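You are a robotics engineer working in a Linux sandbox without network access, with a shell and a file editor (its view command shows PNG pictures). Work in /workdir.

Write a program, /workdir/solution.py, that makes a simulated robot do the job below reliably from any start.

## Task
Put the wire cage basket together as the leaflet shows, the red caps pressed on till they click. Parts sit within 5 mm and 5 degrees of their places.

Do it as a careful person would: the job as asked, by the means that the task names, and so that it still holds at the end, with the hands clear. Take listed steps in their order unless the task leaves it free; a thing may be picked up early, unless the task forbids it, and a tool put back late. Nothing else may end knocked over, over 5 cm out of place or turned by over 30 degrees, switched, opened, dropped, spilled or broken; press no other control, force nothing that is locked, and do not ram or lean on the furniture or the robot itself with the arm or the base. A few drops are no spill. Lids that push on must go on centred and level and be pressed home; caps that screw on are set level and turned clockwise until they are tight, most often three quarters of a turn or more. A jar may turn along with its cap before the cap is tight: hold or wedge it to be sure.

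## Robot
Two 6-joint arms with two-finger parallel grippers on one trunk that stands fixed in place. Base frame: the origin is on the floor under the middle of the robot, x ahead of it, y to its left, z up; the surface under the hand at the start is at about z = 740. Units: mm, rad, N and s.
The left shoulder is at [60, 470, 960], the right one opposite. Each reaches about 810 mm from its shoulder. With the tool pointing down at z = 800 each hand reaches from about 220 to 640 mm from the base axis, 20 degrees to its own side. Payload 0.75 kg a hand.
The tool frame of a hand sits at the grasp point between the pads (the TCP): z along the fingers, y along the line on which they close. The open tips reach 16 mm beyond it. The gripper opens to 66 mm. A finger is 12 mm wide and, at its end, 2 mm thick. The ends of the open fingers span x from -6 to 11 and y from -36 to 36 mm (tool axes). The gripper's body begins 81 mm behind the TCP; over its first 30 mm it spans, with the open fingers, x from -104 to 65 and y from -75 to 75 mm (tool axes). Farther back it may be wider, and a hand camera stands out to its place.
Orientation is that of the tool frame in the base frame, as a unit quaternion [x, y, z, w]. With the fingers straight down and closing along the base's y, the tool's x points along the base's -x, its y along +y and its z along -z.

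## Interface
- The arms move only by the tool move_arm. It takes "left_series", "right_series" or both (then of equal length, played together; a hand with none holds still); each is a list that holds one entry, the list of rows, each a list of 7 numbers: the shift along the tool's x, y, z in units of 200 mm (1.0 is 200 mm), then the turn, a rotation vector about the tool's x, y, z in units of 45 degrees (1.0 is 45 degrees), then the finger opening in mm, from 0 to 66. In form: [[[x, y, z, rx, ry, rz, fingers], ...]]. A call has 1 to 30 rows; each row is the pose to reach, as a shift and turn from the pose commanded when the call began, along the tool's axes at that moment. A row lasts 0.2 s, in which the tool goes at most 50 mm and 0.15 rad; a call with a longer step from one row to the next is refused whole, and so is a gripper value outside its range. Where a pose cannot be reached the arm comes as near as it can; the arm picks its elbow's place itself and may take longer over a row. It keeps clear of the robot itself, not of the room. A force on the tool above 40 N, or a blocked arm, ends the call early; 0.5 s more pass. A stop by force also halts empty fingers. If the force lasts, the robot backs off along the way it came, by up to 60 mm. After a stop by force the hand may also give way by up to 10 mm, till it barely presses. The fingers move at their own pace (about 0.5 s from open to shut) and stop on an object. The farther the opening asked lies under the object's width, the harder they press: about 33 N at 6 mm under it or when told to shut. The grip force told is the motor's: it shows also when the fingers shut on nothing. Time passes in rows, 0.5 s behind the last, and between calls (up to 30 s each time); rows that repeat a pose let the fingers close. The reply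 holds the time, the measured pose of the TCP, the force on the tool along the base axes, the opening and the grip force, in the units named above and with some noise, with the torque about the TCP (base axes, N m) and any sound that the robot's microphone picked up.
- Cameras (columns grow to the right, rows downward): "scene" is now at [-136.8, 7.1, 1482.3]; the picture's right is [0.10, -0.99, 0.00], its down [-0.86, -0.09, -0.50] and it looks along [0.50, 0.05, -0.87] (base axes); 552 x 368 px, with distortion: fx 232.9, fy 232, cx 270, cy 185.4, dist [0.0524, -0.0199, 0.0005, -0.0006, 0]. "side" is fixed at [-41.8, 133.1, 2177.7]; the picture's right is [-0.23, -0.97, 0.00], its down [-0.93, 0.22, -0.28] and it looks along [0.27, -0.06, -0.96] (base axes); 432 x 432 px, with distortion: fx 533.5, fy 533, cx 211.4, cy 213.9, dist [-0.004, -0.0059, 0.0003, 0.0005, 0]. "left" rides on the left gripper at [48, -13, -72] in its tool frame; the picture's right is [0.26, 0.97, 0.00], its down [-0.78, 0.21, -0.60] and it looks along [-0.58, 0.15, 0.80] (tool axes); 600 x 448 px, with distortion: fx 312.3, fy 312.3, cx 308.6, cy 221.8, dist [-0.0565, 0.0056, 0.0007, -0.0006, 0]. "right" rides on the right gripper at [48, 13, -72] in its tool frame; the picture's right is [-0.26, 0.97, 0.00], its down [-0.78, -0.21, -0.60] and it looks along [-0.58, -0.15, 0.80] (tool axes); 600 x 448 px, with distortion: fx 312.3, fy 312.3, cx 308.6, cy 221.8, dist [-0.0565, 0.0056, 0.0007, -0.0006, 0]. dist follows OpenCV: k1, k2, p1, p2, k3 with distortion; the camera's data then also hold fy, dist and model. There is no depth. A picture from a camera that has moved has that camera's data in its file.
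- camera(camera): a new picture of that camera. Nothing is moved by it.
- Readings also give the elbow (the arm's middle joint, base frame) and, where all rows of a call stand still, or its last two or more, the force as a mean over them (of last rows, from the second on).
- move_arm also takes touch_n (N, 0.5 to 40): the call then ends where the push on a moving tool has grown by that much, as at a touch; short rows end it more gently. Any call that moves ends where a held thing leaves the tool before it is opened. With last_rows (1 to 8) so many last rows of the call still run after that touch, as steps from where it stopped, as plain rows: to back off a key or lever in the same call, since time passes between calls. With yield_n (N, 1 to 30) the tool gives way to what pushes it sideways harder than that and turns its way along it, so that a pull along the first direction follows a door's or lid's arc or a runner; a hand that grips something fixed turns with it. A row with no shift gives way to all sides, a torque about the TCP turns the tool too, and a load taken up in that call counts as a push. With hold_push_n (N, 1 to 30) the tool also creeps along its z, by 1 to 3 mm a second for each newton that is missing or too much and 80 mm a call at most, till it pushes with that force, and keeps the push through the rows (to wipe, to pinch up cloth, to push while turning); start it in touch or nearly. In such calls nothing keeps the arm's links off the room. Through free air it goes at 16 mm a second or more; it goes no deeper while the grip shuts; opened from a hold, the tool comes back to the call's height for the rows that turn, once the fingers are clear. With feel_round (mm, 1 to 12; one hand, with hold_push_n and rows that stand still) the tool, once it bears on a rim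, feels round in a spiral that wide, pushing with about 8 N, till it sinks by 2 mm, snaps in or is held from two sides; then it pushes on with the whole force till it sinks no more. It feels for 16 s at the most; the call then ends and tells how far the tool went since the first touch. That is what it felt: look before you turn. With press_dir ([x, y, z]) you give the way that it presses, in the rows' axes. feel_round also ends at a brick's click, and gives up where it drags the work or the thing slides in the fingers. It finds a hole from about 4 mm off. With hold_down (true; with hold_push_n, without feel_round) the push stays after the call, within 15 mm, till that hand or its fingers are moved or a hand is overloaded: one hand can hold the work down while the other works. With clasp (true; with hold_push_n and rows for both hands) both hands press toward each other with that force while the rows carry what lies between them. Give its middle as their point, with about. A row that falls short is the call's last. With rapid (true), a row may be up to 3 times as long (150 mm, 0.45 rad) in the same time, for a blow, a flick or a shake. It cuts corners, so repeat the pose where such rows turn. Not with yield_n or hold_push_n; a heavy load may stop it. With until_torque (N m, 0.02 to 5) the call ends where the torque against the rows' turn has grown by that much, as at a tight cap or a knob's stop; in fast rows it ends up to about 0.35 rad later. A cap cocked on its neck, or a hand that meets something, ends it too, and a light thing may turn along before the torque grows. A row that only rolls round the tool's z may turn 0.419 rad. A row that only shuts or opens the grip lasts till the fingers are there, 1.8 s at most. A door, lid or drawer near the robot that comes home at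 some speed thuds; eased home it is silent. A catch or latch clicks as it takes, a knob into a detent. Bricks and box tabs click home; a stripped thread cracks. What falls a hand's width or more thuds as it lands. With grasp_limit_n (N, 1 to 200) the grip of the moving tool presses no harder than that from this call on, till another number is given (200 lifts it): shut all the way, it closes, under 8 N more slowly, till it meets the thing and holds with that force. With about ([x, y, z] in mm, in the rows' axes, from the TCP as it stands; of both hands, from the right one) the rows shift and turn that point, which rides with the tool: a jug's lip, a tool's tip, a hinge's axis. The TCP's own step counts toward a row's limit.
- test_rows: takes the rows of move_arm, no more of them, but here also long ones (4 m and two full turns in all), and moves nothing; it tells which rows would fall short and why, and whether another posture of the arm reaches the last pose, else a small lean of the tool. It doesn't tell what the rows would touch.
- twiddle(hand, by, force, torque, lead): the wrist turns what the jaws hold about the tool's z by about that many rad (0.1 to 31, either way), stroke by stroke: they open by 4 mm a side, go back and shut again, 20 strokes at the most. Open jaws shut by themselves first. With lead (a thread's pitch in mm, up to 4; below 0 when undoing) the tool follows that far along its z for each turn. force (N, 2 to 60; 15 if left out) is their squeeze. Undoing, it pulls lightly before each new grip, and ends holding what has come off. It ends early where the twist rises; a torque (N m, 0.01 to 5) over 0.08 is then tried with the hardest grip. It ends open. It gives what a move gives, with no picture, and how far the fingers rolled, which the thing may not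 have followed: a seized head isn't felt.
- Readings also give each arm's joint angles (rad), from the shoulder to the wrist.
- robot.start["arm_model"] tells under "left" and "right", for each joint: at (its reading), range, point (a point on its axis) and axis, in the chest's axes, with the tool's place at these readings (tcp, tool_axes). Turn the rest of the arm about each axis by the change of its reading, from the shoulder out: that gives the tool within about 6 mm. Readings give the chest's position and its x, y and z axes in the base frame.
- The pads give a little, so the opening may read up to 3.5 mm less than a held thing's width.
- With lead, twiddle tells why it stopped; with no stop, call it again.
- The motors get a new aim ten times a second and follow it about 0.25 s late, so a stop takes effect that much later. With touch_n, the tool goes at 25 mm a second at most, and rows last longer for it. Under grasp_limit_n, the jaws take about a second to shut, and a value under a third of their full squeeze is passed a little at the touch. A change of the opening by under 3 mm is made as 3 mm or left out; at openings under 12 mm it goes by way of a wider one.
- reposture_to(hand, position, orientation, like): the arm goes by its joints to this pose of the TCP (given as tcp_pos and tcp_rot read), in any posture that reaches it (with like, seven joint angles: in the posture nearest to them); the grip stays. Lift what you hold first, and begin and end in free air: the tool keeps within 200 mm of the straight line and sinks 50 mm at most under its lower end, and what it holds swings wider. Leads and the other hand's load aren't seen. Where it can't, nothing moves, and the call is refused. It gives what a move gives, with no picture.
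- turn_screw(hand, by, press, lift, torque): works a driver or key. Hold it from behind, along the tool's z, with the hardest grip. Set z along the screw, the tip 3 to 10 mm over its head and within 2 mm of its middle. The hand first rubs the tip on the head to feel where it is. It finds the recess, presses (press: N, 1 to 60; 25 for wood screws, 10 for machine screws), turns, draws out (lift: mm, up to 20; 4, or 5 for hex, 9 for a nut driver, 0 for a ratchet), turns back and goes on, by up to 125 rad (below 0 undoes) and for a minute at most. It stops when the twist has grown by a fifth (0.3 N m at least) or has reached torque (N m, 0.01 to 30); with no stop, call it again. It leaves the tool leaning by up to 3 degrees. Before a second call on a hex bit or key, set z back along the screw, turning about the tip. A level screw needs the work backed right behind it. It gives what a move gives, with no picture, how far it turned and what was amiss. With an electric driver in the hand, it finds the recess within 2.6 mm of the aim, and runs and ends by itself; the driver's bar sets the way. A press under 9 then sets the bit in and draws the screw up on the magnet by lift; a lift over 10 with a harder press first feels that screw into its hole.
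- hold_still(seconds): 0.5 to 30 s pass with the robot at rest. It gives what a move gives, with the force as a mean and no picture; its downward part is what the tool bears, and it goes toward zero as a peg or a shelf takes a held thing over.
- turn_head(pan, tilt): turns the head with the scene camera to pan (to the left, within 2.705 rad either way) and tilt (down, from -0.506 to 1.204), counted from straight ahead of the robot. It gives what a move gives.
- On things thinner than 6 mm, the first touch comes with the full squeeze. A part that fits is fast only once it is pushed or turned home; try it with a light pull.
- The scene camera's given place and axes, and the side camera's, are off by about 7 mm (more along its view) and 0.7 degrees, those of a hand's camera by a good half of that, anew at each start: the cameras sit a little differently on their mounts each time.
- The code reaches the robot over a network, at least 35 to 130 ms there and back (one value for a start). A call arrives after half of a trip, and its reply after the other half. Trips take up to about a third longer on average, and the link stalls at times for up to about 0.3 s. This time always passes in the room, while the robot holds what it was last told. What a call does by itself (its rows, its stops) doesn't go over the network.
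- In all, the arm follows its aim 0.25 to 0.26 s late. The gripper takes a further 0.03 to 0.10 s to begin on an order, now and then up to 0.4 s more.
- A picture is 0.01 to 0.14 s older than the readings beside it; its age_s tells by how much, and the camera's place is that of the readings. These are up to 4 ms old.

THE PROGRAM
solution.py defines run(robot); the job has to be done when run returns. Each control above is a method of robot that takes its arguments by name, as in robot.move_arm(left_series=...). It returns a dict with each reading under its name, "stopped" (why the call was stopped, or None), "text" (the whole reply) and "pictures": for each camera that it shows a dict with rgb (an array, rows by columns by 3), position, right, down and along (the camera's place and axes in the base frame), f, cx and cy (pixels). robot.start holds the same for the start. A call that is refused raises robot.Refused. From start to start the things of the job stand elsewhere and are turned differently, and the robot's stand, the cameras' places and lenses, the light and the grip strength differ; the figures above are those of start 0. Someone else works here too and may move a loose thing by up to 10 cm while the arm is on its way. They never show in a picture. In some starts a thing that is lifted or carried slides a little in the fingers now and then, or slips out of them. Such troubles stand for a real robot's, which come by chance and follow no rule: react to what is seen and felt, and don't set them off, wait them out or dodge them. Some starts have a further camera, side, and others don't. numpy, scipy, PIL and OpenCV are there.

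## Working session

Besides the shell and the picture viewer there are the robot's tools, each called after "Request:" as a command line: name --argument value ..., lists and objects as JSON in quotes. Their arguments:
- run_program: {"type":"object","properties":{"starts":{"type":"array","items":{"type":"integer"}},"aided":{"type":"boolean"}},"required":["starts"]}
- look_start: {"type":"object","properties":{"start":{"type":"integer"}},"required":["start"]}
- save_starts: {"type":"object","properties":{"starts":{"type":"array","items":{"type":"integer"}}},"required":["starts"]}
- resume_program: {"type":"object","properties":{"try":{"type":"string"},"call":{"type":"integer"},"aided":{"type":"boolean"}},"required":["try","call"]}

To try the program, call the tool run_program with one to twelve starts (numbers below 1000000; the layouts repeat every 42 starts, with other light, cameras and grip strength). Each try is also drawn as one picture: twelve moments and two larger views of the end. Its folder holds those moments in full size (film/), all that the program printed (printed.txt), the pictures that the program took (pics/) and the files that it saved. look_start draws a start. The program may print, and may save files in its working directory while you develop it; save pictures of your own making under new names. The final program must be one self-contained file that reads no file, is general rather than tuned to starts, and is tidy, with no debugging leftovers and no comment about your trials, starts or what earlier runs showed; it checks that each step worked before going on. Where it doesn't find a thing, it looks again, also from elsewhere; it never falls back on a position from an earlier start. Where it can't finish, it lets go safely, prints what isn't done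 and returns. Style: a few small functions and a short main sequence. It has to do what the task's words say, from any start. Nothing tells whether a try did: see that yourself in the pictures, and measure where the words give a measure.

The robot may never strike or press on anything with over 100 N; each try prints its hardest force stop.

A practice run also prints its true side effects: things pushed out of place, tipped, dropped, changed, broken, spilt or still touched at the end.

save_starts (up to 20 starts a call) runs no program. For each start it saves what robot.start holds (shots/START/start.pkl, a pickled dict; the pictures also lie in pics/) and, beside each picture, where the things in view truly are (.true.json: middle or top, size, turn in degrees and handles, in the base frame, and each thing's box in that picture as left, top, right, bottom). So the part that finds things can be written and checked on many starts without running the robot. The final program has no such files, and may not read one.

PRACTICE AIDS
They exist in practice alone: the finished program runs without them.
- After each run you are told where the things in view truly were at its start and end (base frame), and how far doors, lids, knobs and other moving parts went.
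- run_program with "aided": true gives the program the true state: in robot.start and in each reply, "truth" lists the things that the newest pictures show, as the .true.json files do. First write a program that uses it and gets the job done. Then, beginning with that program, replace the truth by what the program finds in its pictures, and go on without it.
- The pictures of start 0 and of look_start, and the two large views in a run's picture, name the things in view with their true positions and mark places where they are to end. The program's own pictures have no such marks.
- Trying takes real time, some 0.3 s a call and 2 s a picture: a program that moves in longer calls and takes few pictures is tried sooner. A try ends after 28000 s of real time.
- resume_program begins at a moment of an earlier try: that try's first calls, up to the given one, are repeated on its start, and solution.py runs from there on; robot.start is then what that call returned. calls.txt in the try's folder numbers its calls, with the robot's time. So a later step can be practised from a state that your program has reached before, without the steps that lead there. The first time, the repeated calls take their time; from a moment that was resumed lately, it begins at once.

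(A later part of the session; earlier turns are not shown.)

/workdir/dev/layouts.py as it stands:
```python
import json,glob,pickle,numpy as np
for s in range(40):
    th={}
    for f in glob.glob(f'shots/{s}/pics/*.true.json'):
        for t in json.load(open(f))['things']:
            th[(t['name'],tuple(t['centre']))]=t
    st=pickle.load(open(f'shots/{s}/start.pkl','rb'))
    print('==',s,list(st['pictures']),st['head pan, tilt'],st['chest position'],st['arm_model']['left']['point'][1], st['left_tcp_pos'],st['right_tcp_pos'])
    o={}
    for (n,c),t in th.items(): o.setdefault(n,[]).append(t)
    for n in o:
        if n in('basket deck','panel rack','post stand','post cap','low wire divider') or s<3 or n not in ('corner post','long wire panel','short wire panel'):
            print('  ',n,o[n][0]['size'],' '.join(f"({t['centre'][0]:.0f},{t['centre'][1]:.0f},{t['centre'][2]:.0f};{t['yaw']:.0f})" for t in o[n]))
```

```bash
cd /workdir/dev; cat src/80_skills.py ex7.py build.py hooks.py lib.py replay.py c1.py
```

```text
# ---------------------------------------------------------------- handling the parts

class Seat:
    """A part's place on a base, which it enters from a depth above."""

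    def __init__(self, kind, base, local, depth, force):
        self.kind, self.base, self.local, self.depth, self.force = kind, base, local, depth, force

    @property
    def pose(self):
        return self.base.pose @ self.local

    def offset(self, part):
        """The shift and turn of a part from the seat."""
        steps = [to_step(inverse(self.pose) @ part.pose @ twin) for twin in self.kind.twins]
        return min(steps, key=lambda step: np.linalg.norm(step[3:]))


def settle(arm, goal, point, mm=1.0):
    """Nudges the tool till a point that rides with it is in place."""
    for _ in range(6):
        place = apply(arm.pose, point)
        if np.all(abs(miss(arm.pose, goal, place)) < doubt_of((mm, mm, 2), (1, 1, 0.5))):
            break
        arm.nudge(goal, place)
    note('settle', _, miss(arm.pose, goal, place) / doubt_of(1, 1))  # DEV


def check_hold(arm):
    if not -4.5 < arm.width - arm.load.kind.width < 3 or arm.width < 1:
        raise Trouble(f'the {arm.side} hand does not hold the {arm.load.kind.name}')


def take_hold(room, arm, part, grasp):
    """Brings the fingers round a part, looking on the way, and shuts them."""
    travel(room, arm, arm.joints_to(part.pose @ grasp @ shift(z=-STAND_OFF)), OPEN)
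    room.look(arm)
    arm.glide(part.pose @ grasp @ shift(z=-30), opening_for(part.kind))
    room.look(arm)
    arm.glide(part.pose @ grasp)
    settle(arm, part.pose @ grasp, PAD[:3, 3])
    arm.grip(0)
    note('gripped', arm.width)  # DEV
    held = inverse(arm.pose) @ part.pose
    arm.pads.put(arm, PAD, doubt_of((1, 0.5, 1), (1.5, 2, 1.5)))
    part.put(arm.pads, inverse(PAD) @ shift(y=-(held @ grasp @ PAD)[1, 3]) @ held, doubt_of(0.1, 0.05))
    arm.load = part
    check_hold(arm)


def let_go(arm, base):
    """Opens the fingers and draws them back."""
    part, arm.load = arm.load, None
    if base:
        part.hang_on(base, doubt_of(1.5, 1))
    arm.grip(opening_for(part.kind))
    arm.glide(arm.pose @ shift(z=-STAND_OFF))


def holding_at(arm, pose):
    """The tool's pose that puts its load at a pose."""
    return pose @ inverse(arm.load.pose) @ arm.pose


def draw_out(arm, height):
    rest = arm.load.pose
    for z in (8, 18, 28):
        arm.nudge(holding_at(arm, shift(z=z) @ rest), arm.load.pose[:3, 3])
    arm.glide(holding_at(arm, shift(z=height) @ rest))
    check_hold(arm)


def fetch(room, part, seat):
    """Picks a part up, and passes it to the other hand if that is to place it. Gives the arm that holds it."""
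    holds, meeting = plan_carry(room, part, seat)
    arm, grasp = holds[0]
    park(room, room.other(arm))
    take_hold(room, arm, part, grasp)
    draw_out(arm, 50)
    room.look(arm)
    if meeting is not None:
        travel(room, arm, arm.joints_to(holding_at(arm, meeting)))
        check_hold(arm)
        take_hold(room, holds[1][0], part, holds[1][1])
        let_go(arm, None)
        park(room, arm)
    return holds[-1][0]


def lower(arm, pose, height, step):
    """Lowers the load in short steps to a height over a pose. Tells whether it got there."""
    stalls = 0
    while stalls < 3:
        before = arm.load.pose[2, 3] - pose[2, 3]
        if before < height + 2:
            return True
        arm.nudge(holding_at(arm, pose @ shift(z=max(height, before - step))), arm.load.pose[:3, 3])
        note('lower', to_step(inverse(pose) @ arm.load.pose) / doubt_of(1, 1), (arm.q - arm.aim) * 1000)  # DEV
        stalls = (stalls + 1) * (before - arm.load.pose[2, 3] + pose[2, 3] < 1.5)
    return False


def insert(room, arm, seat):
    part, other = arm.load, room.other(arm)
    cost, twin = rate_grasp(arm, part.kind, inverse(part.pose) @ arm.pose, seat.pose, seat.depth + 12, room.obstacles([part]))
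    if twin is None:
        raise Trouble('the seat is out of reach')
    travel(room, arm, arm.joints_to(holding_at(arm, seat.pose @ twin @ shift(z=seat.depth + 18))))
    check_hold(arm)
    arm.pads.loosen(doubt_of((2, 0.1, 2), (1, 2, 0.5)))
    room.look(arm)
    feet = apply(part.pose, [(x, 0, 0) for x in part.kind.bulk[0, 0]])
    motion = relative_motion(part, seat.base, feet)[[0, 1, 3, 4]]
    turn_to(room, other, part.pose[:3, 3], motion)
    room.look(other)
    for height in (8, 4):
        settle(arm, holding_at(arm, seat.pose @ twin @ shift(z=seat.depth + height)), (inverse(arm.pose) @ part.pose)[:3, 3], 0.7)
        room.look(other)
        note('hover', seat.offset(part) / doubt_of(1, 1), 'sd', np.sqrt(np.diag(motion @ room.belief.cov @ motion.T)))  # DEV
    entered = lower(arm, seat.pose @ twin, max(seat.depth - 12, 0), 5) and lower(arm, seat.pose @ twin, 0, 15)
    room.look(other)
    note('entered', entered, seat.offset(part) / doubt_of(1, 1), true_of(part))  # DEV
    q = arm.q
    for force in (2, 5, 10, 0):
        r = arm.press(q, force, part.pose[:3, 3], 3 * (force == 2 and not entered))
        note('press', force, seat.offset(part) / doubt_of(1, 1), r[arm.side + '_mean force'], r[arm.side + '_wrist_torque'], (arm.q - arm.aim) * 1000)  # DEV
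    let_go(arm, seat.base)
    room.look(other)
    note('placed', seat.offset(part) / doubt_of(1, 1), true_of(part))  # DEV
    park(room, other)
def run(robot):
    room=Room(robot);room.squared=0;deck=survey(room);Q=turn('z',np.pi/2);room.look()
    for t in room.things: note(t.kind.name,true_of(t))
    far=lambda L:sorted(L,key=lambda s:-s.pose[0,3])
    seats=far([Seat(POST,deck,shift(128*a,88*b,10),22,8) for a,b in CORNERS])+[Seat(DIVIDER,deck,shift(0,0,32)@Q,36,8)]+far([Seat(SHORT,deck,shift(a,0,32)@Q,125,8) for a in (-128,128)])+far([Seat(LONG,deck,shift(0,a,32),125,8) for a in (-88,88)])
    for seat in seats:
        part=min([p for p in room.all(seat.kind) if p.parent is not deck],key=lambda p:p.pose[0,3]-0.3*p.pose[1,3])
        arm=fetch(room,part,seat);insert(room,arm,seat);park(room,arm);room.look()
import sys,glob,re
mode=sys.argv[1];extra=sys.argv[2:]
s=''.join(open(f).read() for f in sorted(glob.glob('/workdir/dev/src/*.py')))
if mode=='final':
    s=''.join(l for l in s.splitlines(True) if not l.rstrip().endswith('# DEV')).rstrip()+'\n'
else:
    for f in extra: s+='\n'+open(f).read()
    s+='\n'+open('/workdir/dev/hooks.py').read()
compile(s,'solution.py','exec')
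open('/workdir/solution.py','w').write(s);print(len(s.splitlines()),'lines')
import pickle,time,traceback
np.set_printoptions(suppress=True,linewidth=200,precision=1)
_S={'t':0,'n':0,'log':None,'truth':[],'pic':0}
def note(*a):
    print(f"[{_S['n']} {_S['t']:.0f}s]",*[f'{x:.2f}' if isinstance(x,float) else x for x in a],file=_S['log'],flush=True)
class _Tap:
    def __init__(s,r): s.r=r;s.start=r.start;s.Refused=r.Refused;s.f=open('replies.pkl','wb');pickle.dump(r.start,s.f)
    def __getattr__(s,name):
        def call(**kw):
            try: r=getattr(s.r,name)(**kw)
            except s.Refused as e:
                note('REFUSED',name,e);pickle.dump((name,kw,str(e)),s.f);raise
            _S['n']+=1;_S['t']=r.get('time',_S['t'])
            if 'truth' in r: _S['truth']=r['truth']['things'] if isinstance(r['truth'],dict) else r['truth']
            d=dict(r);d['pictures']={c:{**p,'rgb':cv2.imencode('.png',p['rgb'],[cv2.IMWRITE_PNG_COMPRESSION,1])[1]} for c,p in r.get('pictures',{}).items()}
            pickle.dump((name,kw,d),s.f);s.f.flush()
            extra=[l for l in r['text'].split('\n') if l.split(':')[0] not in s.start and 'joints allow' not in l and 'mean force' not in l and l!='taken']
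            if extra: note('!!',name,extra)
            return r
        return call
def true_of(thing):
    c=apply(thing.pose,thing.kind.middle);key=thing.kind.name.split()[0]
    key={'post':'corner post' if thing.kind is POST else 'stand','panel':'rack'}.get(key,key)
    T=[t for t in _S['truth'] if key in t['name']]
    if not T: return ''
    t=min(T,key=lambda t:np.linalg.norm(t['centre']-c));return f"est-true {c-t['centre']} yaw {t['yaw']} tilt {t['tilt']}"
_run=run
def run(robot):
    _S['log']=open('log.txt','w');t0=time.time();c0=time.process_time()
    try: _run(_Tap(robot))
    except Exception:
        note(traceback.format_exc());print(traceback.format_exc()[-600:])
    note('END wall',time.time()-t0,'cpu',time.process_time()-c0)
def describe(g):
    p=(g@PAD)[:3,3];return f"at {p[0]:.0f},{p[2]:.0f} lean {np.arccos(-g[2,2].clip(-1,1))/DEG:.0f} roll {np.arcsin(g[2,1])/DEG:.0f} tilt {-np.arcsin(g[2,0])/DEG:.0f}"
def _overlay(view,samples,fit,name):
    im=np.ascontiguousarray((255*(view.image[:,:,::-1]/255).clip(0,1)**0.7).astype('u1'))
    for k,(p,n) in enumerate(zip(samples['pixel'],samples['normal'])):
        t=n[::-1]*[-1,1]*0.6
        cv2.line(im,tuple(((p-t)*16).astype(int)),tuple(((p+t)*16).astype(int)),(0,255,0) if fit[k]>0.3 else (0,0,255),1,cv2.LINE_AA,4)
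    cv2.imwrite(name,im)
_observe=Belief.observe
def _obs(s,view,camera,things,screens):
    before=[t.pose for t in things];s.last=None
    r=_observe(s,view,camera,things,screens)
    who=camera.parent.side if camera.parent else 'head'
    note('  look',who,' '.join(f"{t.kind.name.split()[-1][:2] if 'panel' not in t.kind.name[1:] else t.kind.name[:2]}{k}:{r[t][0]:.0f}/{r[t][1]*100:.0f}"+(f'(d{d:.0f})' if (d:=np.linalg.norm(t.pose[:3,3]-before[k][:3,3]))>2.5 else '') for k,t in enumerate(things) if r[t][0]>=4))
    if s.last and _S.get('draw',1): _overlay(view,s.last[0],s.last[2],f"o{_S['n']:04}.jpg")
    return r
Belief.observe=_obs
import glob,pickle,sys,time,os
sys.path.insert(0,'/workdir/dev')
for f in sorted(glob.glob('/workdir/dev/src/*.py')): exec(compile(open(f).read(),f,'exec'))
from mont import mont
np.set_printoptions(suppress=True,linewidth=200,precision=1)
def note(*a): print(*a)
def load(run):
    f=open(f'/workdir/runs/{run}/replies.pkl','rb');start=pickle.load(f);C=[]
    while True:
        try: C.append(pickle.load(f))
        except Exception: break
    return start,C
def pic(p): return {**p,'rgb':cv2.imdecode(p['rgb'],1)} if p['rgb'].ndim<3 else p
def rectify(view,pose,xr,yr,res=0.25,plane='xy',off=0):
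    X,Y=np.meshgrid(np.arange(*xr,res),np.arange(yr[1],yr[0],-res))
    P=np.stack({'xy':[X,Y,X*0+off],'xz':[X,X*0+off,Y],'yz':[X*0+off,X,Y]}[plane],-1)
    px=view.project(apply(pose,P))
    return view.colours(px)[:,:,::-1]*view.shows(px)[...,None]
def grid(im,xr,yr,res,st=20):
    im=np.ascontiguousarray(im.clip(0,255).astype('u1'))
    for x in range(int(np.ceil(xr[0]/st)*st),xr[1],st):
        cv2.putText(im,str(x),(int((x-xr[0])/res),10),0,.35,(0,255,255))
        for y in range(int(np.ceil(yr[0]/st)*st),yr[1],st):
            cv2.circle(im,(int((x-xr[0])/res),int((yr[1]-y)/res)),1,(0,255,255),-1);cv2.putText(im,str(y),(0,int((yr[1]-y)/res)),0,.35,(0,255,255))
    return im
def overlay(view,samples,fit=None,sc=1,gamma=0.7):
    im=(255*(view.image[:,:,::-1]/255).clip(0,1)**gamma).astype('u1')
    im=cv2.resize(im,None,fx=sc,fy=sc,interpolation=cv2.INTER_CUBIC)
    for k,(p,n) in enumerate(zip(samples['pixel'],samples['normal'])):
        t=n[::-1]*[-1,1]*1.2
        c=(255,255,0) if fit is None else (0,255,0) if fit[k]>0.3 else (0,0,255)
        cv2.line(im,tuple((((p-t+.5)*sc-.5)*16).astype(int)),tuple((((p+t+.5)*sc-.5)*16).astype(int)),c,1,cv2.LINE_AA,4)
    return im
def tool(l,c): return make_pose(Rotation.from_quat(l[c+'_tcp_rot']).as_matrix(),l[c+'_tcp_pos'])
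exec(open('/workdir/dev/lib.py').read())
class Replay:
    """Feeds recorded calls to a Room: iterate to get (call number, viewer) with the room's readings set."""
    def __init__(s,run): s.start,s.C=load(run)
    def camera(s,camera): return {'pictures':{camera:pic(s.cur['pictures'][camera])}}
    def walk(s,room,a=0,b=None):
        for k,(n,kw,r) in list(enumerate(s.C,1))[a:b]:
            if isinstance(r,str): continue
            if n=='camera': s.cur=r;yield k,{'left':room.arms[0],'right':room.arms[1]}.get(kw['camera'])
            else: room.take(r)
    def truths(s,b):
        o={}
        for r in [s.start]+[c[2] for c in s.C[:b]]:
            t=r.get('truth',[]);t=t['things'] if isinstance(t,dict) else t
            for x in t:
                if 'centre' in x: o[x['name'],tuple(x['centre'])]=x
        return list(o.values())
def fingers(room,arm):
    arm.pads.put(arm, np.eye(4), doubt_of(0.15, 0.05));arm.pads.kind = Kind('fingers', finger_shape(arm.width, True), HAND_BULK)
    room.belief.observe(*room.picture(arm), [arm.pads], [])
def fmt(r): return ' '.join(f"{t.kind.name[:2]}:{n:.0f}/{f*100:.0f}" for t,(n,f) in r.items() if n>8)
from replay import *
import plantest
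R=Replay(sys.argv[1]);room=Room(R);B=room.belief;z=doubt_of((.4,.4,.1),(.03,.03,.3))
T={t['name']:t for t in plantest.truths(int(sys.argv[1].split('start')[1]))[::-1]+R.truths(200)[::-1]}
for t in T.values():
    P=shift(*t['centre'][:2],TABLE)@turn('z',t.get('yaw',0)*DEG)
    for key,kind in (('deck',DECK),('stand',STAND),('rack',RACK)):
        if key in t['name']: room.add(kind,None,P,z)
    if t['name']=='leaflet': room.add(LEAFLET,None,P@shift(0,-96,0),doubt_of((4,4,.2),(.1,.1,1)))
for sx,sy in CORNERS: room.add(POST,room.all(STAND)[0],shift(36*sx,40*sy,8),doubt_of(.4,.6))
for k,y in RACK_SLOTS: room.add(k,room.all(RACK)[0],shift(0,y,12),doubt_of((1,.7,.3),(1.5,.2,.4)))
ims=[]
for k,a in R.walk(room,0,int(sys.argv[2])):
    if k<13: fingers(room,a);continue
    if k<18: continue
    if a: B.fade(a.play,0,np.full(6,float(sys.argv[3])*DEG))
    v,c=room.picture(a);r=B.observe(v,c,room.things,room.screens(a));ims.append(overlay(v,B.last[0],B.last[2]))
    print(k,a and a.side,fmt(r))
    if a: print('    q',a.q/DEG,'off',B.mean[a.offsets]/DEG,'play',(B.mean[a.play]/DEG).round(2).tolist(),'base',B.mean[a.base.slots]/doubt_of(1,1),'cam',B.mean[a.camera.slots]/doubt_of(1,1))
    else: print('    head',B.mean[c.slots]/doubt_of(1,1))
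for t in room.things: print(t.kind.name,B.mean[t.slots]/doubt_of(1,1))
mont(ims[:12],4,'/tmp/m.png',.75)
```

View /workdir/start0/pics/000_scene.png

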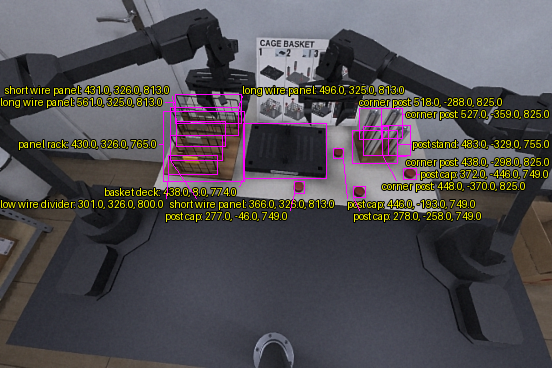

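```bash
cd /workdir; ls runs/011_start1 | head -50; cat runs/011_start1/log.txt | cut -c1-220 | head -70; python3 dev/layouts.py
```

```text
calls.txt
film
film.png
log.txt
o0004.jpg
o0006.jpg
o0010.jpg
o0012.jpg
o0018.jpg
o0020.jpg
o0023.jpg
o0025.jpg
o0027.jpg
o0030.jpg
o0033.jpg
o0035.jpg
o0037.jpg
o0039.jpg
o0041.jpg
o0043.jpg
o0051.jpg
o0054.jpg
o0056.jpg
o0062.jpg
o0068.jpg
o0074.jpg
o0081.jpg
o0084.jpg
o0086.jpg
o0088.jpg
o0096.jpg
o0099.jpg
o0101.jpg
pics
printed.txt
replies.pkl
solution.py
[4 4s]   look left fi0:129/91
[6 6s]   look left fi0:133/93
[10 12s]   look right fi0:126/91
[12 13s]   look right fi0:131/93
[14 14s] find deck 0.61
[15 14s] find panel rack 0.49
[16 14s] find post stand 0.39
[17 14s] find leaflet 0.51
[18 14s]   look head de0:114/76(d20) ra1:35/95(d14) le2:72/95(d23) di3:22/83(d18) sh4:23/74(d16) sh5:22/77(d14) lo6:25/86(d13) lo7:24/89(d10)
[20 22s]   look right de0:34/38(d18) st2:82/68(d25) le3:63/26(d17) sh6:39/27(d18) lo7:39/9(d18) po9:105/73(d24) po10:162/83(d21) po11:44/30(d28) po12:65/80(d25)
[20 22s]   look right de0:39/17(d13) st2:79/16(d29) le3:51/16(d14) di4:4/0(d12) sh5:6/29(d12) sh6:36/19(d12) lo7:51/10(d12) po9:13/7(d29) po10:87/54(d29) po11:61/64(d29) po12:146/43(d30)
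[20 22s] square 3.35 1.84
[23 31s]   look right de0:410/67(d16) ra1:61/74(d16) st2:52/51(d10) le3:96/73(d18) sh6:9/70(d17) lo7:50/72(d17) lo8:26/64(d16) po9:55/45(d9) po11:49/76(d9) po12:137/83(d11)
[25 34s]   look right de0:360/53(d3) ra1:52/57(d3) st2:24/52 le3:127/55(d3) lo7:50/24(d3) lo8:95/18(d3) po9:37/31 po10:60/22 po11:71/30 po12:101/57
[27 38s]   look right de0:63/49(d4) st2:82/58(d4) le3:66/62(d4) lo7:45/5(d3) lo8:56/23(d3) po9:162/77(d4) po10:133/74(d4) po11:109/64(d4) po12:43/42(d4)
[30 47s]   look left de0:72/20(d5) ra1:116/13(d7) st2:9/51(d5) le3:37/44(d5) di4:75/21(d7) sh5:111/32(d7) sh6:114/36(d7) lo7:178/34(d6) lo8:130/41(d8) po9:10/79(d5) po10:9/74(d5) po11:20/65(d5) po12:21/42(d5)
[33 57s]   look left de0:410/32 ra1:53/16 st2:71/28 le3:89/37 sh6:15/1 lo7:117/40 lo8:143/41 po9:15/5 po10:128/15 po11:60/16 po12:102/21
[35 60s]   look left de0:355/34 ra1:72/14 st2:47/35 le3:106/40 sh5:20/14 sh6:80/40 lo7:145/44 lo8:111/57 po10:22/31 po12:18/16
[37 64s]   look left de0:293/25 ra1:65/26 st2:33/27 le3:55/37 di4:111/35(d3) sh5:102/40 sh6:131/32 lo7:211/31 lo8:148/59 po9:16/54 po10:23/38 po11:36/53 po12:41/27
[39 68s]   look head de0:113/74 ra1:35/94 st2:18/76 le3:72/91 di4:24/78 sh5:24/75 sh6:22/68 lo7:25/85 lo8:24/81 po9:11/47 po10:15/42 po11:11/44 po12:15/82
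[39 68s] deck est-true [  4.3 -11.5 -18.6] yaw -88.0 tilt 0
[39 68s] panel rack 
[39 68s] post stand 
[39 68s] leaflet 
[39 68s] divider est-true [  0.1 -16.6   0.4] yaw -94.0 tilt 1
[39 68s] short panel est-true [  0.6 -15.1   0.7] yaw -94.0 tilt 1
[39 68s] short panel est-true [ -0.7 -17.2   1.1] yaw -94.0 tilt 1
[39 68s] long panel est-true [ -0.6 -16.6   1.1] yaw -94.0 tilt 1
[39 68s] long panel est-true [ -1.1 -16.    1.5] yaw -94.0 tilt 1
[39 68s] post est-true [-0.6 -9.9  0.9] yaw -95.0 tilt 0
[39 68s] post est-true [-0.3 -6.4  0.8] yaw -95.0 tilt 0
[39 68s] post est-true [  0.2 -10.5   1. ] yaw -95.0 tilt 0
[39 68s] post est-true [  3.6 -11.3   0.6] yaw -95.0 tilt 0
[39 68s] plan post 0.47 right at 0,125 lean 40 roll 0 tilt 40
[41 73s]   look right de0:262/32 ra1:25/30 st2:4/45 le3:107/62 sh5:42/15 sh6:44/20 lo7:61/7 lo8:68/20 po9:85/36 po10:111/13 po11:204/71 po12:129/24
[43 75s]   look right de0:153/23 ra1:13/48 st2:5/57 le3:103/54 sh6:45/21 lo7:65/29 lo8:69/22 po9:35/40 po10:165/13 po11:200/66 po12:88/27
[45 78s] settle 1 [-0.8  0.9  0.2  0.5  0.3  0.2]
[46 79s] gripped 27.40
[51 84s]   look right de0:208/39 ra1:20/60 le3:48/55 po11:227/68 po12:182/79
[51 84s] tight route right -2.04
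[54 96s]   look right le3:95/74 po11:71/80 po12:175/78(d9)
[56 100s]   look left de0:227/25 st2:38/8 le3:79/35 po9:10/35 po10:31/75 po11:39/14 po12:94/37
[61 106s] settle 5 [ 0.7  0.7  1.   0.  -0.1  0. ]
[62 106s]   look left de0:217/27 st2:37/7 le3:82/37 po9:6/24 po10:21/75 po11:35/12 po12:90/28
[62 106s] hover [-1.3  0.8 29.   0.2  0.1 -0.4] sd [0.3 0.6 0.3 0.6]
[67 112s] settle 5 [ 0.7  0.4 -0.4 -0.2 -0.5 -0.1]
[68 112s]   look left de0:216/27 st2:37/7 le3:82/35 po9:6/19 po10:20/74 po11:32/12 po12:91/25
[68 112s] hover [-1.   0.2 26.9  0.5 -0.1 -0.1] sd [0.3 0.6 0.3 0.6]
[69 114s] lower [ 3.1 -0.  24.2  0.2 -0.2 -0. ] [-5.6  9.5  8.5  3.3 -3.5  1.7]
[70 115s] lower [-0.  -1.4 18.3 -0.3  0.2 -0.2] [-4.1 12.1  5.1 -0.  -3.2  2.4]
[71 116s] lower [-0.8 -2.1 13.4 -0.5  0.4 -0.1] [-3.6 11.6  0.8  8.3  9.5 -6.2]
[72 117s] lower [ 0.1 -1.7 11.  -0.6  0.2  0.2] [ -4.1   8.8   4.1   5.6   7.  -10.6]
[73 118s] lower [ 0.5 -1.2  1.2 -0.6  0.4  0.2] [ -5.4   8.5   1.5   7.2   7.3 -14.5]
[74 118s]   look left de0:211/29 st2:31/2 le3:82/36 po11:15/15 po12:78/18
[74 118s] entered True [-1.4 -0.5  1.1  0.5  0.6  0.2] est-true [  2.6 -15.7   0.1] yaw -177.0 tilt 1
[75 120s] press 2 [-1.2 -1.2  0.9  0.3  0.6  0.2] [0.47, 0.86, 8.8] [0.01, -0.15, -0.04] [ -3.6   3.8 -10.5  -5.4  -2.9  -5.3]
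[76 122s] press 5 [-1.5 -0.5  0.7  0.4  0.4 -0.2] [4.09, 4.58, 12.48] [0.06, -0.21, -0.06] [ -3.7  -8.4 -12.8 -12.9  -7.1   4.3]
[77 123s] press 10 [-2.1  1.1  0.2  0.4  0.5 -0.4] [-0.05, 0.4, 19.03] [0.12, -0.37, 0.11] [ -1.4 -25.6 -21.  -25.3  -8.8   8.1]
[78 126s] press 0 [-2.6  1.3  1.5  0.7  0.7 -0. ] [-3.16, -3.9, -0.46] [-0.19, 0.27, -0.13] [-3.  16.1  6.2  7.5  8.5 -8.7]
[81 129s]   look left de0:210/31 st2:36/5 le3:81/37 po9:8/4 po10:11/45 po11:41/16 po12:110/27
[81 129s] placed [-2.   2.4 -0.5  0.9  2.1 -0.7] est-true [  1.3 -13.6  -0.4] yaw -177.0 tilt 0
[84 138s]   look head de0:110/74 ra1:35/94 st2:18/70 le3:70/91 di4:23/79 sh5:24/76 sh6:22/68 lo7:25/85 lo8:24/82 po9:11/33 po10:16/44 po11:14/50 po12:16/60
[84 138s] plan post 7.39 [('right', 'at 0,125 lean 30 roll 0 tilt 30'), ('left', 'at 0,80 lean 80 roll 0 tilt 80')] [330.   0. 940.]
[86 143s]   look right de0:301/46 ra1:29/50 st2:25/42 le3:52/59 di4:8/24 sh5:53/15 sh6:46/20 lo7:59/3 lo8:67/20 po9:224/69 po10:149/27 po11:150/79 po12:138/82(d3)
[88 144s]   look right de0:205/52 ra1:21/53 st2:28/46 le3:53/63 sh6:46/20 lo7:62/4 lo8:70/20 po9:255/73 po10:171/25 po11:103/82 po12:152/85
[90 147s] settle 1 [-0.3  1.  -0.   0.5  0.1  0.2]
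[91 148s] gripped 27.30
[96 154s]   look right de0:62/55 ra1:6/48 st2:16/69 le3:49/66 lo8:72/22 po9:234/75 po10:274/84 po11:132/86 po12:11/75
[99 162s]   look left po10:142/17
[101 164s]   look left po10:164/11
== 0 ['scene', 'right', 'left', 'side'] [0.101, 1.049] [-0.1, -0.0, 959.9] [60.0, 470.0, 0.0] [311.2, 168.3, 1048.9] [341.8, -85.9, 1011.5]
   basket deck [300.0, 220.0, 68.0] (438,8,774;-90)
   corner post [28.0, 28.0, 155.0] (518,-288,825;-82) (527,-359,825;-82) (438,-298,825;-82) (448,-370,825;-82)
   long wire panel [242.0, 6.0, 123.0] (561,325,813;-90) (496,325,813;-90)
   short wire panel [162.0, 6.0, 123.0] (431,326,813;-90) (366,326,813;-90)
   low wire divider [156.0, 6.0, 96.0] (301,326,800;-90)
   post cap [36.0, 36.0, 18.0] (446,-193,749;41) (278,-258,749;125) (277,-46,749;-138) (372,-446,749;6)
   panel rack [254.0, 290.0, 50.0] (430,326,765;-90)
   post stand [124.0, 132.0, 30.0] (483,-329,755;-82)
== 1 ['scene', 'right', 'left', 'side'] [0.255, 0.981] [-0.1, 0.1, 960.0] [60.0, 470.0, 0.0] [355.6, 219.9, 1048.5] [349.4, -39.3, 960.5]
   basket deck [300.0, 220.0, 68.0] (456,74,774;-88)
   corner post [28.0, 28.0, 155.0] (530,-159,825;-95) (524,-231,825;-95) (450,-152,825;-95) (444,-224,825;-95)
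   long wire panel [242.0, 6.0, 123.0] (537,411,813;-94) (472,416,813;-94)
   short wire panel [162.0, 6.0, 123.0] (408,421,813;-94) (343,426,813;-94)
   low wire divider [156.0, 6.0, 96.0] (278,431,800;-94)
   post cap [36.0, 36.0, 18.0] (378,-290,749;89) (457,-313,749;33) (625,-218,749;-134) (285,-40,749;16)
   post stand [124.0, 132.0, 30.0] (487,-192,755;-95)
   panel rack [254.0, 290.0, 50.0] (407,421,765;-94)
== 2 ['scene', 'right', 'left', 'side'] [0.049, 1.031] [-0.1, 0.0, 960.0] [60.0, 470.0, 0.0] [326.3, 134.6, 1030.4] [305.8, -733.9, 953.3]
   basket deck [300.0, 220.0, 68.0] (508,-69,774;167)
   corner post [28.0, 28.0, 155.0] (561,-254,825;-85) (568,-326,825;-85) (482,-261,825;-85) (488,-333,825;-85)
   long wire panel [242.0, 6.0, 123.0] (648,296,813;-96) (583,303,813;-96)
   short wire panel [162.0, 6.0, 123.0] (519,310,813;-96) (454,317,813;-96)
   low wire divider [156.0, 6.0, 96.0] (389,324,800;-96)
   post cap [36.0, 36.0, 18.0] (382,-341,749;-62) (650,-321,749;-173) (496,-439,749;-154) (746,-360,749;66)
   panel rack [254.0, 290.0, 50.0] (518,310,765;-96)
== 3 ['scene', 'right', 'left', 'side'] [-0.019, 0.747] [-0.1, 0.1, 960.1] [60.0, 470.0, 0.0] [325.4, 138.0, 1010.9] [319.4, -150.2, 1041.2]
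   basket deck [300.0, 220.0, 68.0] (430,-25,774;-90)
   low wire divider [156.0, 6.0, 96.0] (281,310,800;-99)
   post cap [36.0, 36.0, 18.0] (274,-155,749;79) (362,-236,749;-63) (332,-327,749;2) (506,-222,749;16)
   panel rack [254.0, 290.0, 50.0] (409,291,765;-99)
   post stand [124.0, 132.0, 30.0] (508,-330,755;-89)
== 4 ['scene', 'right', 'left', 'side'] [0.129, 0.822] [-0.3, -0.0, 959.8] [60.0, 470.0, 0.0] [333.9, 114.2, 1013.7] [374.9, -182.9, 997.8]
   basket deck [300.0, 220.0, 68.0] (430,-25,774;-90)
   low wire divider [156.0, 6.0, 96.0] (275,283,800;-84)
   post cap [36.0, 36.0, 18.0] (290,-236,749;172) (267,-158,749;146) (734,-317,749;-139) (547,-250,749;92)
   post stand [124.0, 132.0, 30.0] (418,-325,755;-60)
   panel rack [254.0, 290.0, 50.0] (403,297,765;-84)
== 5 ['scene', 'right', 'left', 'side'] [-0.024, 0.909] [0.1, 0.1, 960.0] [60.0, 470.0, 0.0] [303.4, 182.2, 1082.0] [338.9, -97.1, 1039.4]
   basket deck [300.0, 220.0, 68.0] (459,65,774;101)
   low wire divider [156.0, 6.0, 96.0] (335,418,800;-91)
   post cap [36.0, 36.0, 18.0] (341,-321,749;59) (340,-172,749;126) (414,-299,749;135) (543,-291,749;148)
   post stand [124.0, 132.0, 30.0] (491,-186,755;-88)
   panel rack [254.0, 290.0, 50.0] (464,417,765;-91)
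== 6 ['scene', 'right', 'left', 'side'] [-0.024, 0.805] [0.0, -0.0, 960.1] [60.0, 470.0, 0.0] [337.4, 246.5, 1046.1] [363.6, -669.3, 1050.1]
   basket deck [300.0, 220.0, 68.0] (452,75,774;18)
   low wire divider [156.0, 6.0, 96.0] (336,396,800;-87)
   post cap [36.0, 36.0, 18.0] (404,-305,749;-51) (660,-251,749;126) (304,-347,749;-146) (601,-106,749;-91)
   panel rack [254.0, 290.0, 50.0] (465,403,765;-87)
== 7 ['scene', 'right', 'left', 'side'] [0.353, 1.025] [-0.2, 0.1, 960.2] [60.0, 470.0, 0.0] [339.5, 244.3, 1076.7] [339.9, -93.5, 1041.4]
   basket deck [300.0, 220.0, 68.0] (473,75,774;-90)
   low wire divider [156.0, 6.0, 96.0] (322,397,800;-94)
   post cap [36.0, 36.0, 18.0] (359,-143,749;-150) (662,-308,749;10) (568,-303,749;-67) (319,-22,749;41)
   post stand [124.0, 132.0, 30.0] (552,-189,755;-88)
   panel rack [254.0, 290.0, 50.0] (451,388,765;-94)
== 8 ['scene', 'right', 'left', 'side'] [-0.086, 0.721] [-0.1, -0.1, 959.9] [60.0, 470.0, 0.0] [329.1, 127.9, 1025.2] [321.7, -720.8, 1029.4]
   basket deck [300.0, 220.0, 68.0] (538,-18,774;-87)
   low wire divider [156.0, 6.0, 96.0] (352,327,800;-90)
   post cap [36.0, 36.0, 18.0] (544,-215,749;-67) (376,-135,749;-110) (493,-385,749;125) (542,-458,749;-36)
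   panel rack [254.0, 290.0, 50.0] (482,328,765;-90)
== 9 ['scene', 'right', 'left', 'side'] [-0.07, 0.752] [0.0, 0.0, 960.0] [60.0, 470.0, 0.0] [333.1, 115.4, 1011.7] [309.9, -168.3, 1046.6]
   basket deck [300.0, 220.0, 68.0] (442,-69,774;-94)
   low wire divider [156.0, 6.0, 96.0] (283,254,800;-91)
   post cap [36.0, 36.0, 18.0] (270,-106,749;-40) (271,-331,749;-19) (671,-391,749;-10) (437,-488,749;42)
   panel rack [254.0, 290.0, 50.0] (412,252,765;-91)
   post stand [124.0, 132.0, 30.0] (453,-365,755;-74)
== 10 ['scene', 'right', 'left', 'side'] [-0.04, 0.768] [0.1, -0.2, 959.9] [60.0, 470.0, 0.0] [272.1, 97.3, 1055.1] [310.8, -730.4, 985.5]
   basket deck [300.0, 220.0, 68.0] (594,-53,774;-83)
   low wire divider [156.0, 6.0, 96.0] (414,330,800;-93)
   post cap [36.0, 36.0, 18.0] (417,-4,749;29) (477,-278,749;-26) (497,-430,749;-153) (758,-324,749;95)
== 11 ['scene', 'right', 'left', 'side'] [0.014, 0.986] [0.3, 0.1, 960.1] [60.0, 470.0, 0.0] [352.5, 223.0, 1062.8] [383.7, -161.5, 962.2]
   basket deck [300.0, 220.0, 68.0] (468,-23,774;-90)
   low wire divider [156.0, 6.0, 96.0] (330,273,800;-87)
   post cap [36.0, 36.0, 18.0] (326,-362,749;-7) (449,-228,749;-161) (315,-10,749;122) (434,-380,749;18)
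   panel rack [254.0, 290.0, 50.0] (459,281,765;-87)
   post stand [124.0, 132.0, 30.0] (631,-322,755;-99)
== 12 ['scene', 'right', 'left', 'side'] [-0.145, 0.782] [0.0, 0.1, 959.9] [60.0, 470.0, 0.0] [325.2, 137.6, 1044.0] [419.3, -238.7, 1011.8]
   basket deck [300.0, 220.0, 68.0] (464,-25,774;88)
   low wire divider [156.0, 6.0, 96.0] (331,281,800;-79)
   post cap [36.0, 36.0, 18.0] (711,-285,749;123) (411,-298,749;-4) (469,-393,749;-152) (390,-423,749;61)
   post stand [124.0, 132.0, 30.0] (540,-260,755;-90)
   panel rack [254.0, 290.0, 50.0] (458,305,765;-79)
== 13 ['scene', 'right', 'left', 'side'] [-0.01, 0.871] [-0.0, 0.1, 960.1] [60.0, 470.0, 0.0] [311.2, 167.5, 1058.0] [346.3, -64.4, 1008.4]
   basket deck [300.0, 220.0, 68.0] (466,61,774;-92)
   low wire divider [156.0, 6.0, 96.0] (347,388,800;-91)
   post cap [36.0, 36.0, 18.0] (306,-40,749;54) (378,-242,749;-88) (335,-333,749;-7) (442,-146,749;168)
   post stand [124.0, 132.0, 30.0] (618,-221,755;-92)
   panel rack [254.0, 290.0, 50.0] (476,385,765;-91)
== 14 ['scene', 'right', 'left', 'side'] [-0.059, 0.972] [-0.0, -0.1, 960.0] [60.0, 470.0, 0.0] [365.3, 201.9, 1031.8] [341.3, -699.5, 1045.5]
   basket deck [300.0, 220.0, 68.0] (589,55,774;-87)
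   low wire divider [156.0, 6.0, 96.0] (431,371,800;-91)
   post cap [36.0, 36.0, 18.0] (691,-177,749;162) (419,-319,749;-25) (542,-422,749;51) (421,-104,749;-94)
   panel rack [254.0, 290.0, 50.0] (561,368,765;-91)
== 15 ['scene', 'right', 'left', 'side'] [0.054, 0.771] [-0.0, -0.2, 960.0] [60.0, 470.0, 0.0] [397.7, 226.1, 1029.7] [316.6, -156.5, 1068.0]
   basket deck [300.0, 220.0, 68.0] (406,16,774;-1)
   low wire divider [156.0, 6.0, 96.0] (300,305,800;-90)
   post cap [36.0, 36.0, 18.0] (272,-138,749;-179) (294,-342,749;-63) (273,-276,749;39) (425,-174,749;18)
   panel rack [254.0, 290.0, 50.0] (430,305,765;-90)
   post stand [124.0, 132.0, 30.0] (519,-296,755;-71)
== 16 ['scene', 'right', 'left', 'side'] [0.024, 0.881] [-0.1, 0.1, 960.0] [60.0, 470.0, 0.0] [336.9, 104.2, 1032.8] [315.5, -158.3, 1074.7]
   basket deck [300.0, 220.0, 68.0] (434,-58,774;93)
   low wire divider [156.0, 6.0, 96.0] (278,267,800;-79)
   post cap [36.0, 36.0, 18.0] (631,-374,749;135) (279,-253,749;-171) (313,-449,749;36) (314,-357,749;128)
   panel rack [254.0, 290.0, 50.0] (405,292,765;-79)
   post stand [124.0, 132.0, 30.0] (463,-352,755;-102)
== 17 ['scene', 'right', 'left', 'side'] [0.082, 0.948] [0.0, 0.1, 960.0] [60.0, 470.0, 0.0] [340.4, 303.9, 1042.1] [350.9, -24.4, 960.5]
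   basket deck [300.0, 220.0, 68.0] (521,122,774;-89)
   low wire divider [156.0, 6.0, 96.0] (387,438,800;-84)
   post cap [36.0, 36.0, 18.0] (365,146,749;-28) (406,-169,749;11) (366,49,749;-146) (481,-174,749;-38)
   panel rack [254.0, 290.0, 50.0] (515,452,765;-84)
   post stand [124.0, 132.0, 30.0] (653,-193,755;-83)
== 18 ['scene', 'right', 'left', 'side'] [-0.003, 0.723] [-0.0, -0.0, 959.9] [60.0, 470.0, 0.0] [444.5, 353.4, 1032.3] [348.8, -47.9, 960.6]
   basket deck [300.0, 220.0, 68.0] (486,71,774;-90)
   low wire divider [156.0, 6.0, 96.0] (340,380,800;-86)
   post cap [36.0, 36.0, 18.0] (435,-134,749;-103) (457,-199,749;39) (351,-169,749;2) (350,-261,749;-10)
   panel rack [254.0, 290.0, 50.0] (469,389,765;-86)
   post stand [124.0, 132.0, 30.0] (592,-242,755;-109)
== 19 ['scene', 'right', 'left', 'side'] [-0.08, 0.946] [-0.0, -0.1, 960.0] [60.0, 470.0, 0.0] [328.8, 127.5, 1031.2] [328.1, -128.7, 1037.0]
   basket deck [300.0, 220.0, 68.0] (524,2,774;-90)
   low wire divider [156.0, 6.0, 96.0] (389,367,800;-93)
   post cap [36.0, 36.0, 18.0] (431,-213,749;-135) (427,-357,749;-59) (363,-376,749;163) (366,50,749;36)
   post stand [124.0, 132.0, 30.0] (574,-281,755;-84)
   panel rack [254.0, 290.0, 50.0] (518,361,765;-93)
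== 20 ['scene', 'right', 'left', 'side'] [-0.183, 0.899] [0.2, -0.0, 959.9] [60.0, 470.0, 0.0] [316.7, 156.2, 1046.2] [327.2, -132.1, 1050.3]
   basket deck [300.0, 220.0, 68.0] (461,-63,774;-89)
   low wire divider [156.0, 6.0, 96.0] (300,283,800;-89)
   post cap [36.0, 36.0, 18.0] (294,-272,749;64) (360,-434,749;155) (311,110,749;-99) (284,-172,749;-163)
   panel rack [254.0, 290.0, 50.0] (429,285,765;-89)
   post stand [124.0, 132.0, 30.0] (447,-318,755;-93)
== 21 ['scene', 'right', 'left', 'side'] [-0.094, 0.852] [-0.1, -0.0, 960.1] [60.0, 470.0, 0.0] [328.7, 128.8, 1029.2] [321.4, -146.4, 1064.6]
   basket deck [300.0, 220.0, 68.0] (443,26,774;8)
   low wire divider [156.0, 6.0, 96.0] (312,312,800;-90)
   post cap [36.0, 36.0, 18.0] (368,-192,749;24) (332,-398,749;-143) (497,-468,749;-44) (635,-449,749;129)
   panel rack [254.0, 290.0, 50.0] (442,313,765;-90)
   post stand [124.0, 132.0, 30.0] (537,-308,755;-96)
== 22 ['scene', 'right', 'left', 'side'] [0.089, 0.843] [0.1, -0.2, 959.9] [60.0, 470.0, 0.0] [413.4, 320.9, 1048.1] [287.4, -13.4, 1011.1]
   basket deck [300.0, 220.0, 68.0] (522,142,774;-95)
   low wire divider [156.0, 6.0, 96.0] (378,455,800;-85)
   post cap [36.0, 36.0, 18.0] (375,-103,749;-12) (358,36,749;-13) (448,-80,749;71) (414,-173,749;12)
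   panel rack [254.0, 290.0, 50.0] (507,466,765;-85)
   leaflet [420.0, 193.0, 265.0] (784,180,873;-89)
== 23 ['scene', 'right', 'left', 'side'] [0.115, 0.908] [0.0, 0.0, 959.9] [60.0, 470.0, 0.0] [311.4, 167.0, 1089.7] [336.2, -706.6, 1064.4]
   basket deck [300.0, 220.0, 68.0] (481,-3,774;-91)
   low wire divider [156.0, 6.0, 96.0] (322,319,800;-82)
   post cap [36.0, 36.0, 18.0] (316,128,749;27) (325,-51,749;80) (334,-339,749;-83) (411,-203,749;170)
   panel rack [254.0, 290.0, 50.0] (450,338,765;-82)
== 24 ['scene', 'right', 'left', 'side'] [0.257, 0.81] [-0.0, -0.0, 960.0] [60.0, 470.0, 0.0] [364.6, 295.7, 1006.3] [381.8, -638.8, 1048.8]
   basket deck [300.0, 220.0, 68.0] (506,95,774;-94)
   low wire divider [156.0, 6.0, 96.0] (344,426,800;-92)
   post cap [36.0, 36.0, 18.0] (372,-214,749;141) (323,175,749;-143) (350,-148,749;149) (340,-51,749;161)
   panel rack [254.0, 290.0, 50.0] (473,421,765;-92)
== 25 ['scene', 'right', 'left', 'side'] [-0.215, 0.892] [0.0, -0.1, 960.1] [60.0, 470.0, 0.0] [336.9, 103.5, 1013.5] [352.1, -223.9, 1014.9]
   basket deck [300.0, 220.0, 68.0] (494,-41,774;-95)
   low wire divider [156.0, 6.0, 96.0] (323,290,800;-92)
   post cap [36.0, 36.0, 18.0] (414,-275,749;-82) (312,-259,749;91) (393,-458,749;-24) (319,-157,749;-151)
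   post stand [124.0, 132.0, 30.0] (540,-289,755;-89)
   panel rack [254.0, 290.0, 50.0] (453,285,765;-92)
== 26 ['scene', 'right', 'left', 'side'] [0.215, 0.841] [0.0, 0.0, 960.1] [60.0, 470.0, 0.0] [335.3, 109.0, 1026.0] [326.7, -714.2, 999.3]
   basket deck [300.0, 220.0, 68.0] (554,-16,774;-87)
   low wire divider [156.0, 6.0, 96.0] (378,314,800;-96)
   post cap [36.0, 36.0, 18.0] (373,-302,749;90) (757,-357,749;151) (555,-224,749;9) (382,-94,749;88)
   panel rack [254.0, 290.0, 50.0] (506,299,765;-96)
== 27 ['scene', 'right', 'left', 'side'] [0.194, 0.777] [0.1, -0.1, 959.9] [60.0, 470.0, 0.0] [358.2, 214.5, 1049.5] [346.3, -66.9, 996.9]
   basket deck [300.0, 220.0, 68.0] (469,65,774;-93)
   low wire divider [156.0, 6.0, 96.0] (315,422,800;-93)
   post cap [36.0, 36.0, 18.0] (313,81,749;-166) (330,-151,749;144) (428,-130,749;88) (534,-360,749;29)
   post stand [124.0, 132.0, 30.0] (552,-223,755;-84)
   panel rack [254.0, 290.0, 50.0] (444,416,765;-93)
== 28 ['scene', 'right', 'left', 'side'] [-0.236, 0.949] [0.0, -0.1, 960.0] [60.0, 470.0, 0.0] [338.8, 96.3, 997.6] [318.4, -153.3, 1046.4]
   basket deck [300.0, 220.0, 68.0] (452,-105,774;-90)
   low wire divider [156.0, 6.0, 96.0] (340,279,800;-96)
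   post cap [36.0, 36.0, 18.0] (292,-121,749;-46) (415,-470,749;-180) (716,-380,749;-9) (317,-303,749;140)
   panel rack [254.0, 290.0, 50.0] (469,265,765;-96)
   post stand [124.0, 132.0, 30.0] (427,-359,755;-93)
== 29 ['scene', 'right', 'left', 'side'] [0.07, 0.81] [-0.2, 0.2, 960.1] [60.0, 470.0, 0.0] [414.5, 295.0, 1056.6] [344.3, -71.5, 960.8]
   basket deck [300.0, 220.0, 68.0] (430,125,774;-90)
   low wire divider [156.0, 6.0, 96.0] (286,421,800;-88)
   post cap [36.0, 36.0, 18.0] (602,-237,749;154) (347,-144,749;94) (426,-304,749;147) (270,-13,749;-93)
   post stand [124.0, 132.0, 30.0] (450,-176,755;-87)
   panel rack [254.0, 290.0, 50.0] (415,427,765;-88)
== 30 ['scene', 'right', 'left', 'side'] [-0.012, 0.759] [0.0, -0.1, 960.0] [60.0, 470.0, 0.0] [364.8, 203.8, 1024.4] [275.9, -83.5, 962.4]
   basket deck [300.0, 220.0, 68.0] (534,94,774;-89)
   low wire divider [156.0, 6.0, 96.0] (363,402,800;-86)
   post cap [36.0, 36.0, 18.0] (408,-109,749;2) (495,-310,749;70) (376,-326,749;34) (585,-108,749;-75)
   panel rack [254.0, 290.0, 50.0] (492,412,765;-86)
   post stand [124.0, 132.0, 30.0] (621,-222,755;-83)
== 31 ['scene', 'right', 'left', 'side'] [0.038, 1.035] [0.1, -0.0, 959.8] [60.0, 470.0, 0.0] [328.8, 129.7, 1040.0] [328.4, -128.0, 1056.8]
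   basket deck [300.0, 220.0, 68.0] (497,5,774;-83)
   low wire divider [156.0, 6.0, 96.0] (319,354,800;-86)
   post cap [36.0, 36.0, 18.0] (323,-203,749;-108) (584,-343,749;145) (354,-342,749;-98) (304,-18,749;126)
   post stand [124.0, 132.0, 30.0] (469,-296,755;-97)
   panel rack [254.0, 290.0, 50.0] (448,363,765;-86)
== 32 ['scene', 'right', 'left', 'side'] [0.155, 0.864] [-0.1, -0.2, 960.0] [60.0, 470.0, 0.0] [361.9, 207.0, 1009.6] [329.6, -124.6, 1051.7]
   basket deck [300.0, 220.0, 68.0] (419,27,774;92)
   low wire divider [156.0, 6.0, 96.0] (289,325,800;-87)
   post cap [36.0, 36.0, 18.0] (261,-88,749;-5) (321,-324,749;-120) (665,-149,749;-119) (281,-182,749;-55)
   panel rack [254.0, 290.0, 50.0] (418,331,765;-87)
   post stand [124.0, 132.0, 30.0] (479,-240,755;-66)
== 33 ['scene', 'right', 'left', 'side'] [0.021, 0.813] [-0.0, 0.0, 960.2] [60.0, 470.0, 0.0] [391.0, 143.2, 961.8] [345.8, -233.2, 1078.1]
   basket deck [300.0, 220.0, 68.0] (493,-105,774;-91)
   low wire divider [156.0, 6.0, 96.0] (339,223,800;-86)
   post cap [36.0, 36.0, 18.0] (330,-39,749;-102) (331,-261,749;60) (719,-341,749;9) (365,-407,749;-142)
   panel rack [254.0, 290.0, 50.0] (468,232,765;-86)
   post stand [124.0, 132.0, 30.0] (532,-401,755;-83)
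== 34 ['scene', 'right', 'left', 'side'] [0.14, 0.764] [0.0, 0.1, 960.0] [60.0, 470.0, 0.0] [398.5, 292.7, 1044.7] [345.1, -71.4, 981.9]
   basket deck [300.0, 220.0, 68.0] (451,29,774;-88)
   low wire divider [156.0, 6.0, 96.0] (265,351,800;-92)
   post cap [36.0, 36.0, 18.0] (324,-372,749;-95) (306,-276,749;-96) (362,-177,749;-122) (273,-163,749;104)
   panel rack [254.0, 290.0, 50.0] (394,347,765;-92)
   post stand [124.0, 132.0, 30.0] (484,-274,755;-106)
== 35 ['scene', 'right', 'left', 'side'] [0.098, 0.855] [-0.1, -0.2, 960.0] [60.0, 470.0, 0.0] [273.4, 93.8, 1082.5] [319.8, -150.6, 1058.9]
   basket deck [300.0, 220.0, 68.0] (515,4,774;-89)
   low wire divider [156.0, 6.0, 96.0] (313,320,800;-88)
   post cap [36.0, 36.0, 18.0] (421,-376,749;62) (359,-228,749;60) (337,-368,749;-124) (632,-413,749;84)
   post stand [124.0, 132.0, 30.0] (512,-273,755;-89)
   panel rack [254.0, 290.0, 50.0] (442,325,765;-88)
== 36 ['scene', 'right', 'left', 'side'] [-0.086, 0.775] [-0.1, -0.0, 960.0] [60.0, 470.0, 0.0] [260.9, 125.4, 1078.3] [315.7, -726.4, 1009.0]
   basket deck [300.0, 220.0, 68.0] (567,-17,774;-101)
   low wire divider [156.0, 6.0, 96.0] (403,297,800;-90)
   post cap [36.0, 36.0, 18.0] (706,-439,749;42) (503,-344,749;-156) (460,-421,749;62) (639,-410,749;-124)
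== 37 ['scene', 'right', 'left', 'side'] [0.126, 0.768] [-0.1, -0.0, 960.1] [60.0, 470.0, 0.0] [308.4, 173.4, 1079.1] [335.4, -107.1, 999.0]
   basket deck [300.0, 220.0, 68.0] (407,64,774;-87)
   low wire divider [156.0, 6.0, 96.0] (267,376,800;-91)
   post cap [36.0, 36.0, 18.0] (333,-195,749;144) (263,-173,749;156) (280,-272,749;-49) (351,-364,749;149)
   post stand [124.0, 132.0, 30.0] (457,-221,755;-83)
   panel rack [254.0, 290.0, 50.0] (397,373,765;-91)
== 38 ['scene', 'right', 'left', 'side'] [-0.171, 0.963] [0.1, -0.0, 959.9] [60.0, 470.0, 0.0] [388.8, 222.4, 1023.6] [271.9, -96.8, 1063.1]
   basket deck [300.0, 220.0, 68.0] (496,-17,774;-90)
   low wire divider [156.0, 6.0, 96.0] (304,315,800;-89)
   post cap [36.0, 36.0, 18.0] (427,-381,749;-36) (323,-57,749;-123) (408,-231,749;-145) (760,-290,749;33)
   panel rack [254.0, 290.0, 50.0] (434,316,765;-89)
   post stand [124.0, 132.0, 30.0] (554,-254,755;-84)
== 39 ['scene', 'right', 'left', 'side'] [0.044, 1.004] [0.1, 0.1, 959.9] [60.0, 470.0, 0.0] [340.2, 91.4, 995.7] [285.2, -752.1, 975.9]
   basket deck [300.0, 220.0, 68.0] (444,-80,774;-3)
   low wire divider [156.0, 6.0, 96.0] (327,213,800;-87)
   post cap [36.0, 36.0, 18.0] (340,-275,749;-108) (404,-335,749;-37) (667,-383,749;142) (439,-462,749;-10)
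   panel rack [254.0, 290.0, 50.0] (456,219,765;-87)
   leaflet [420.0, 193.0, 265.0] (734,-44,873;-94)
```

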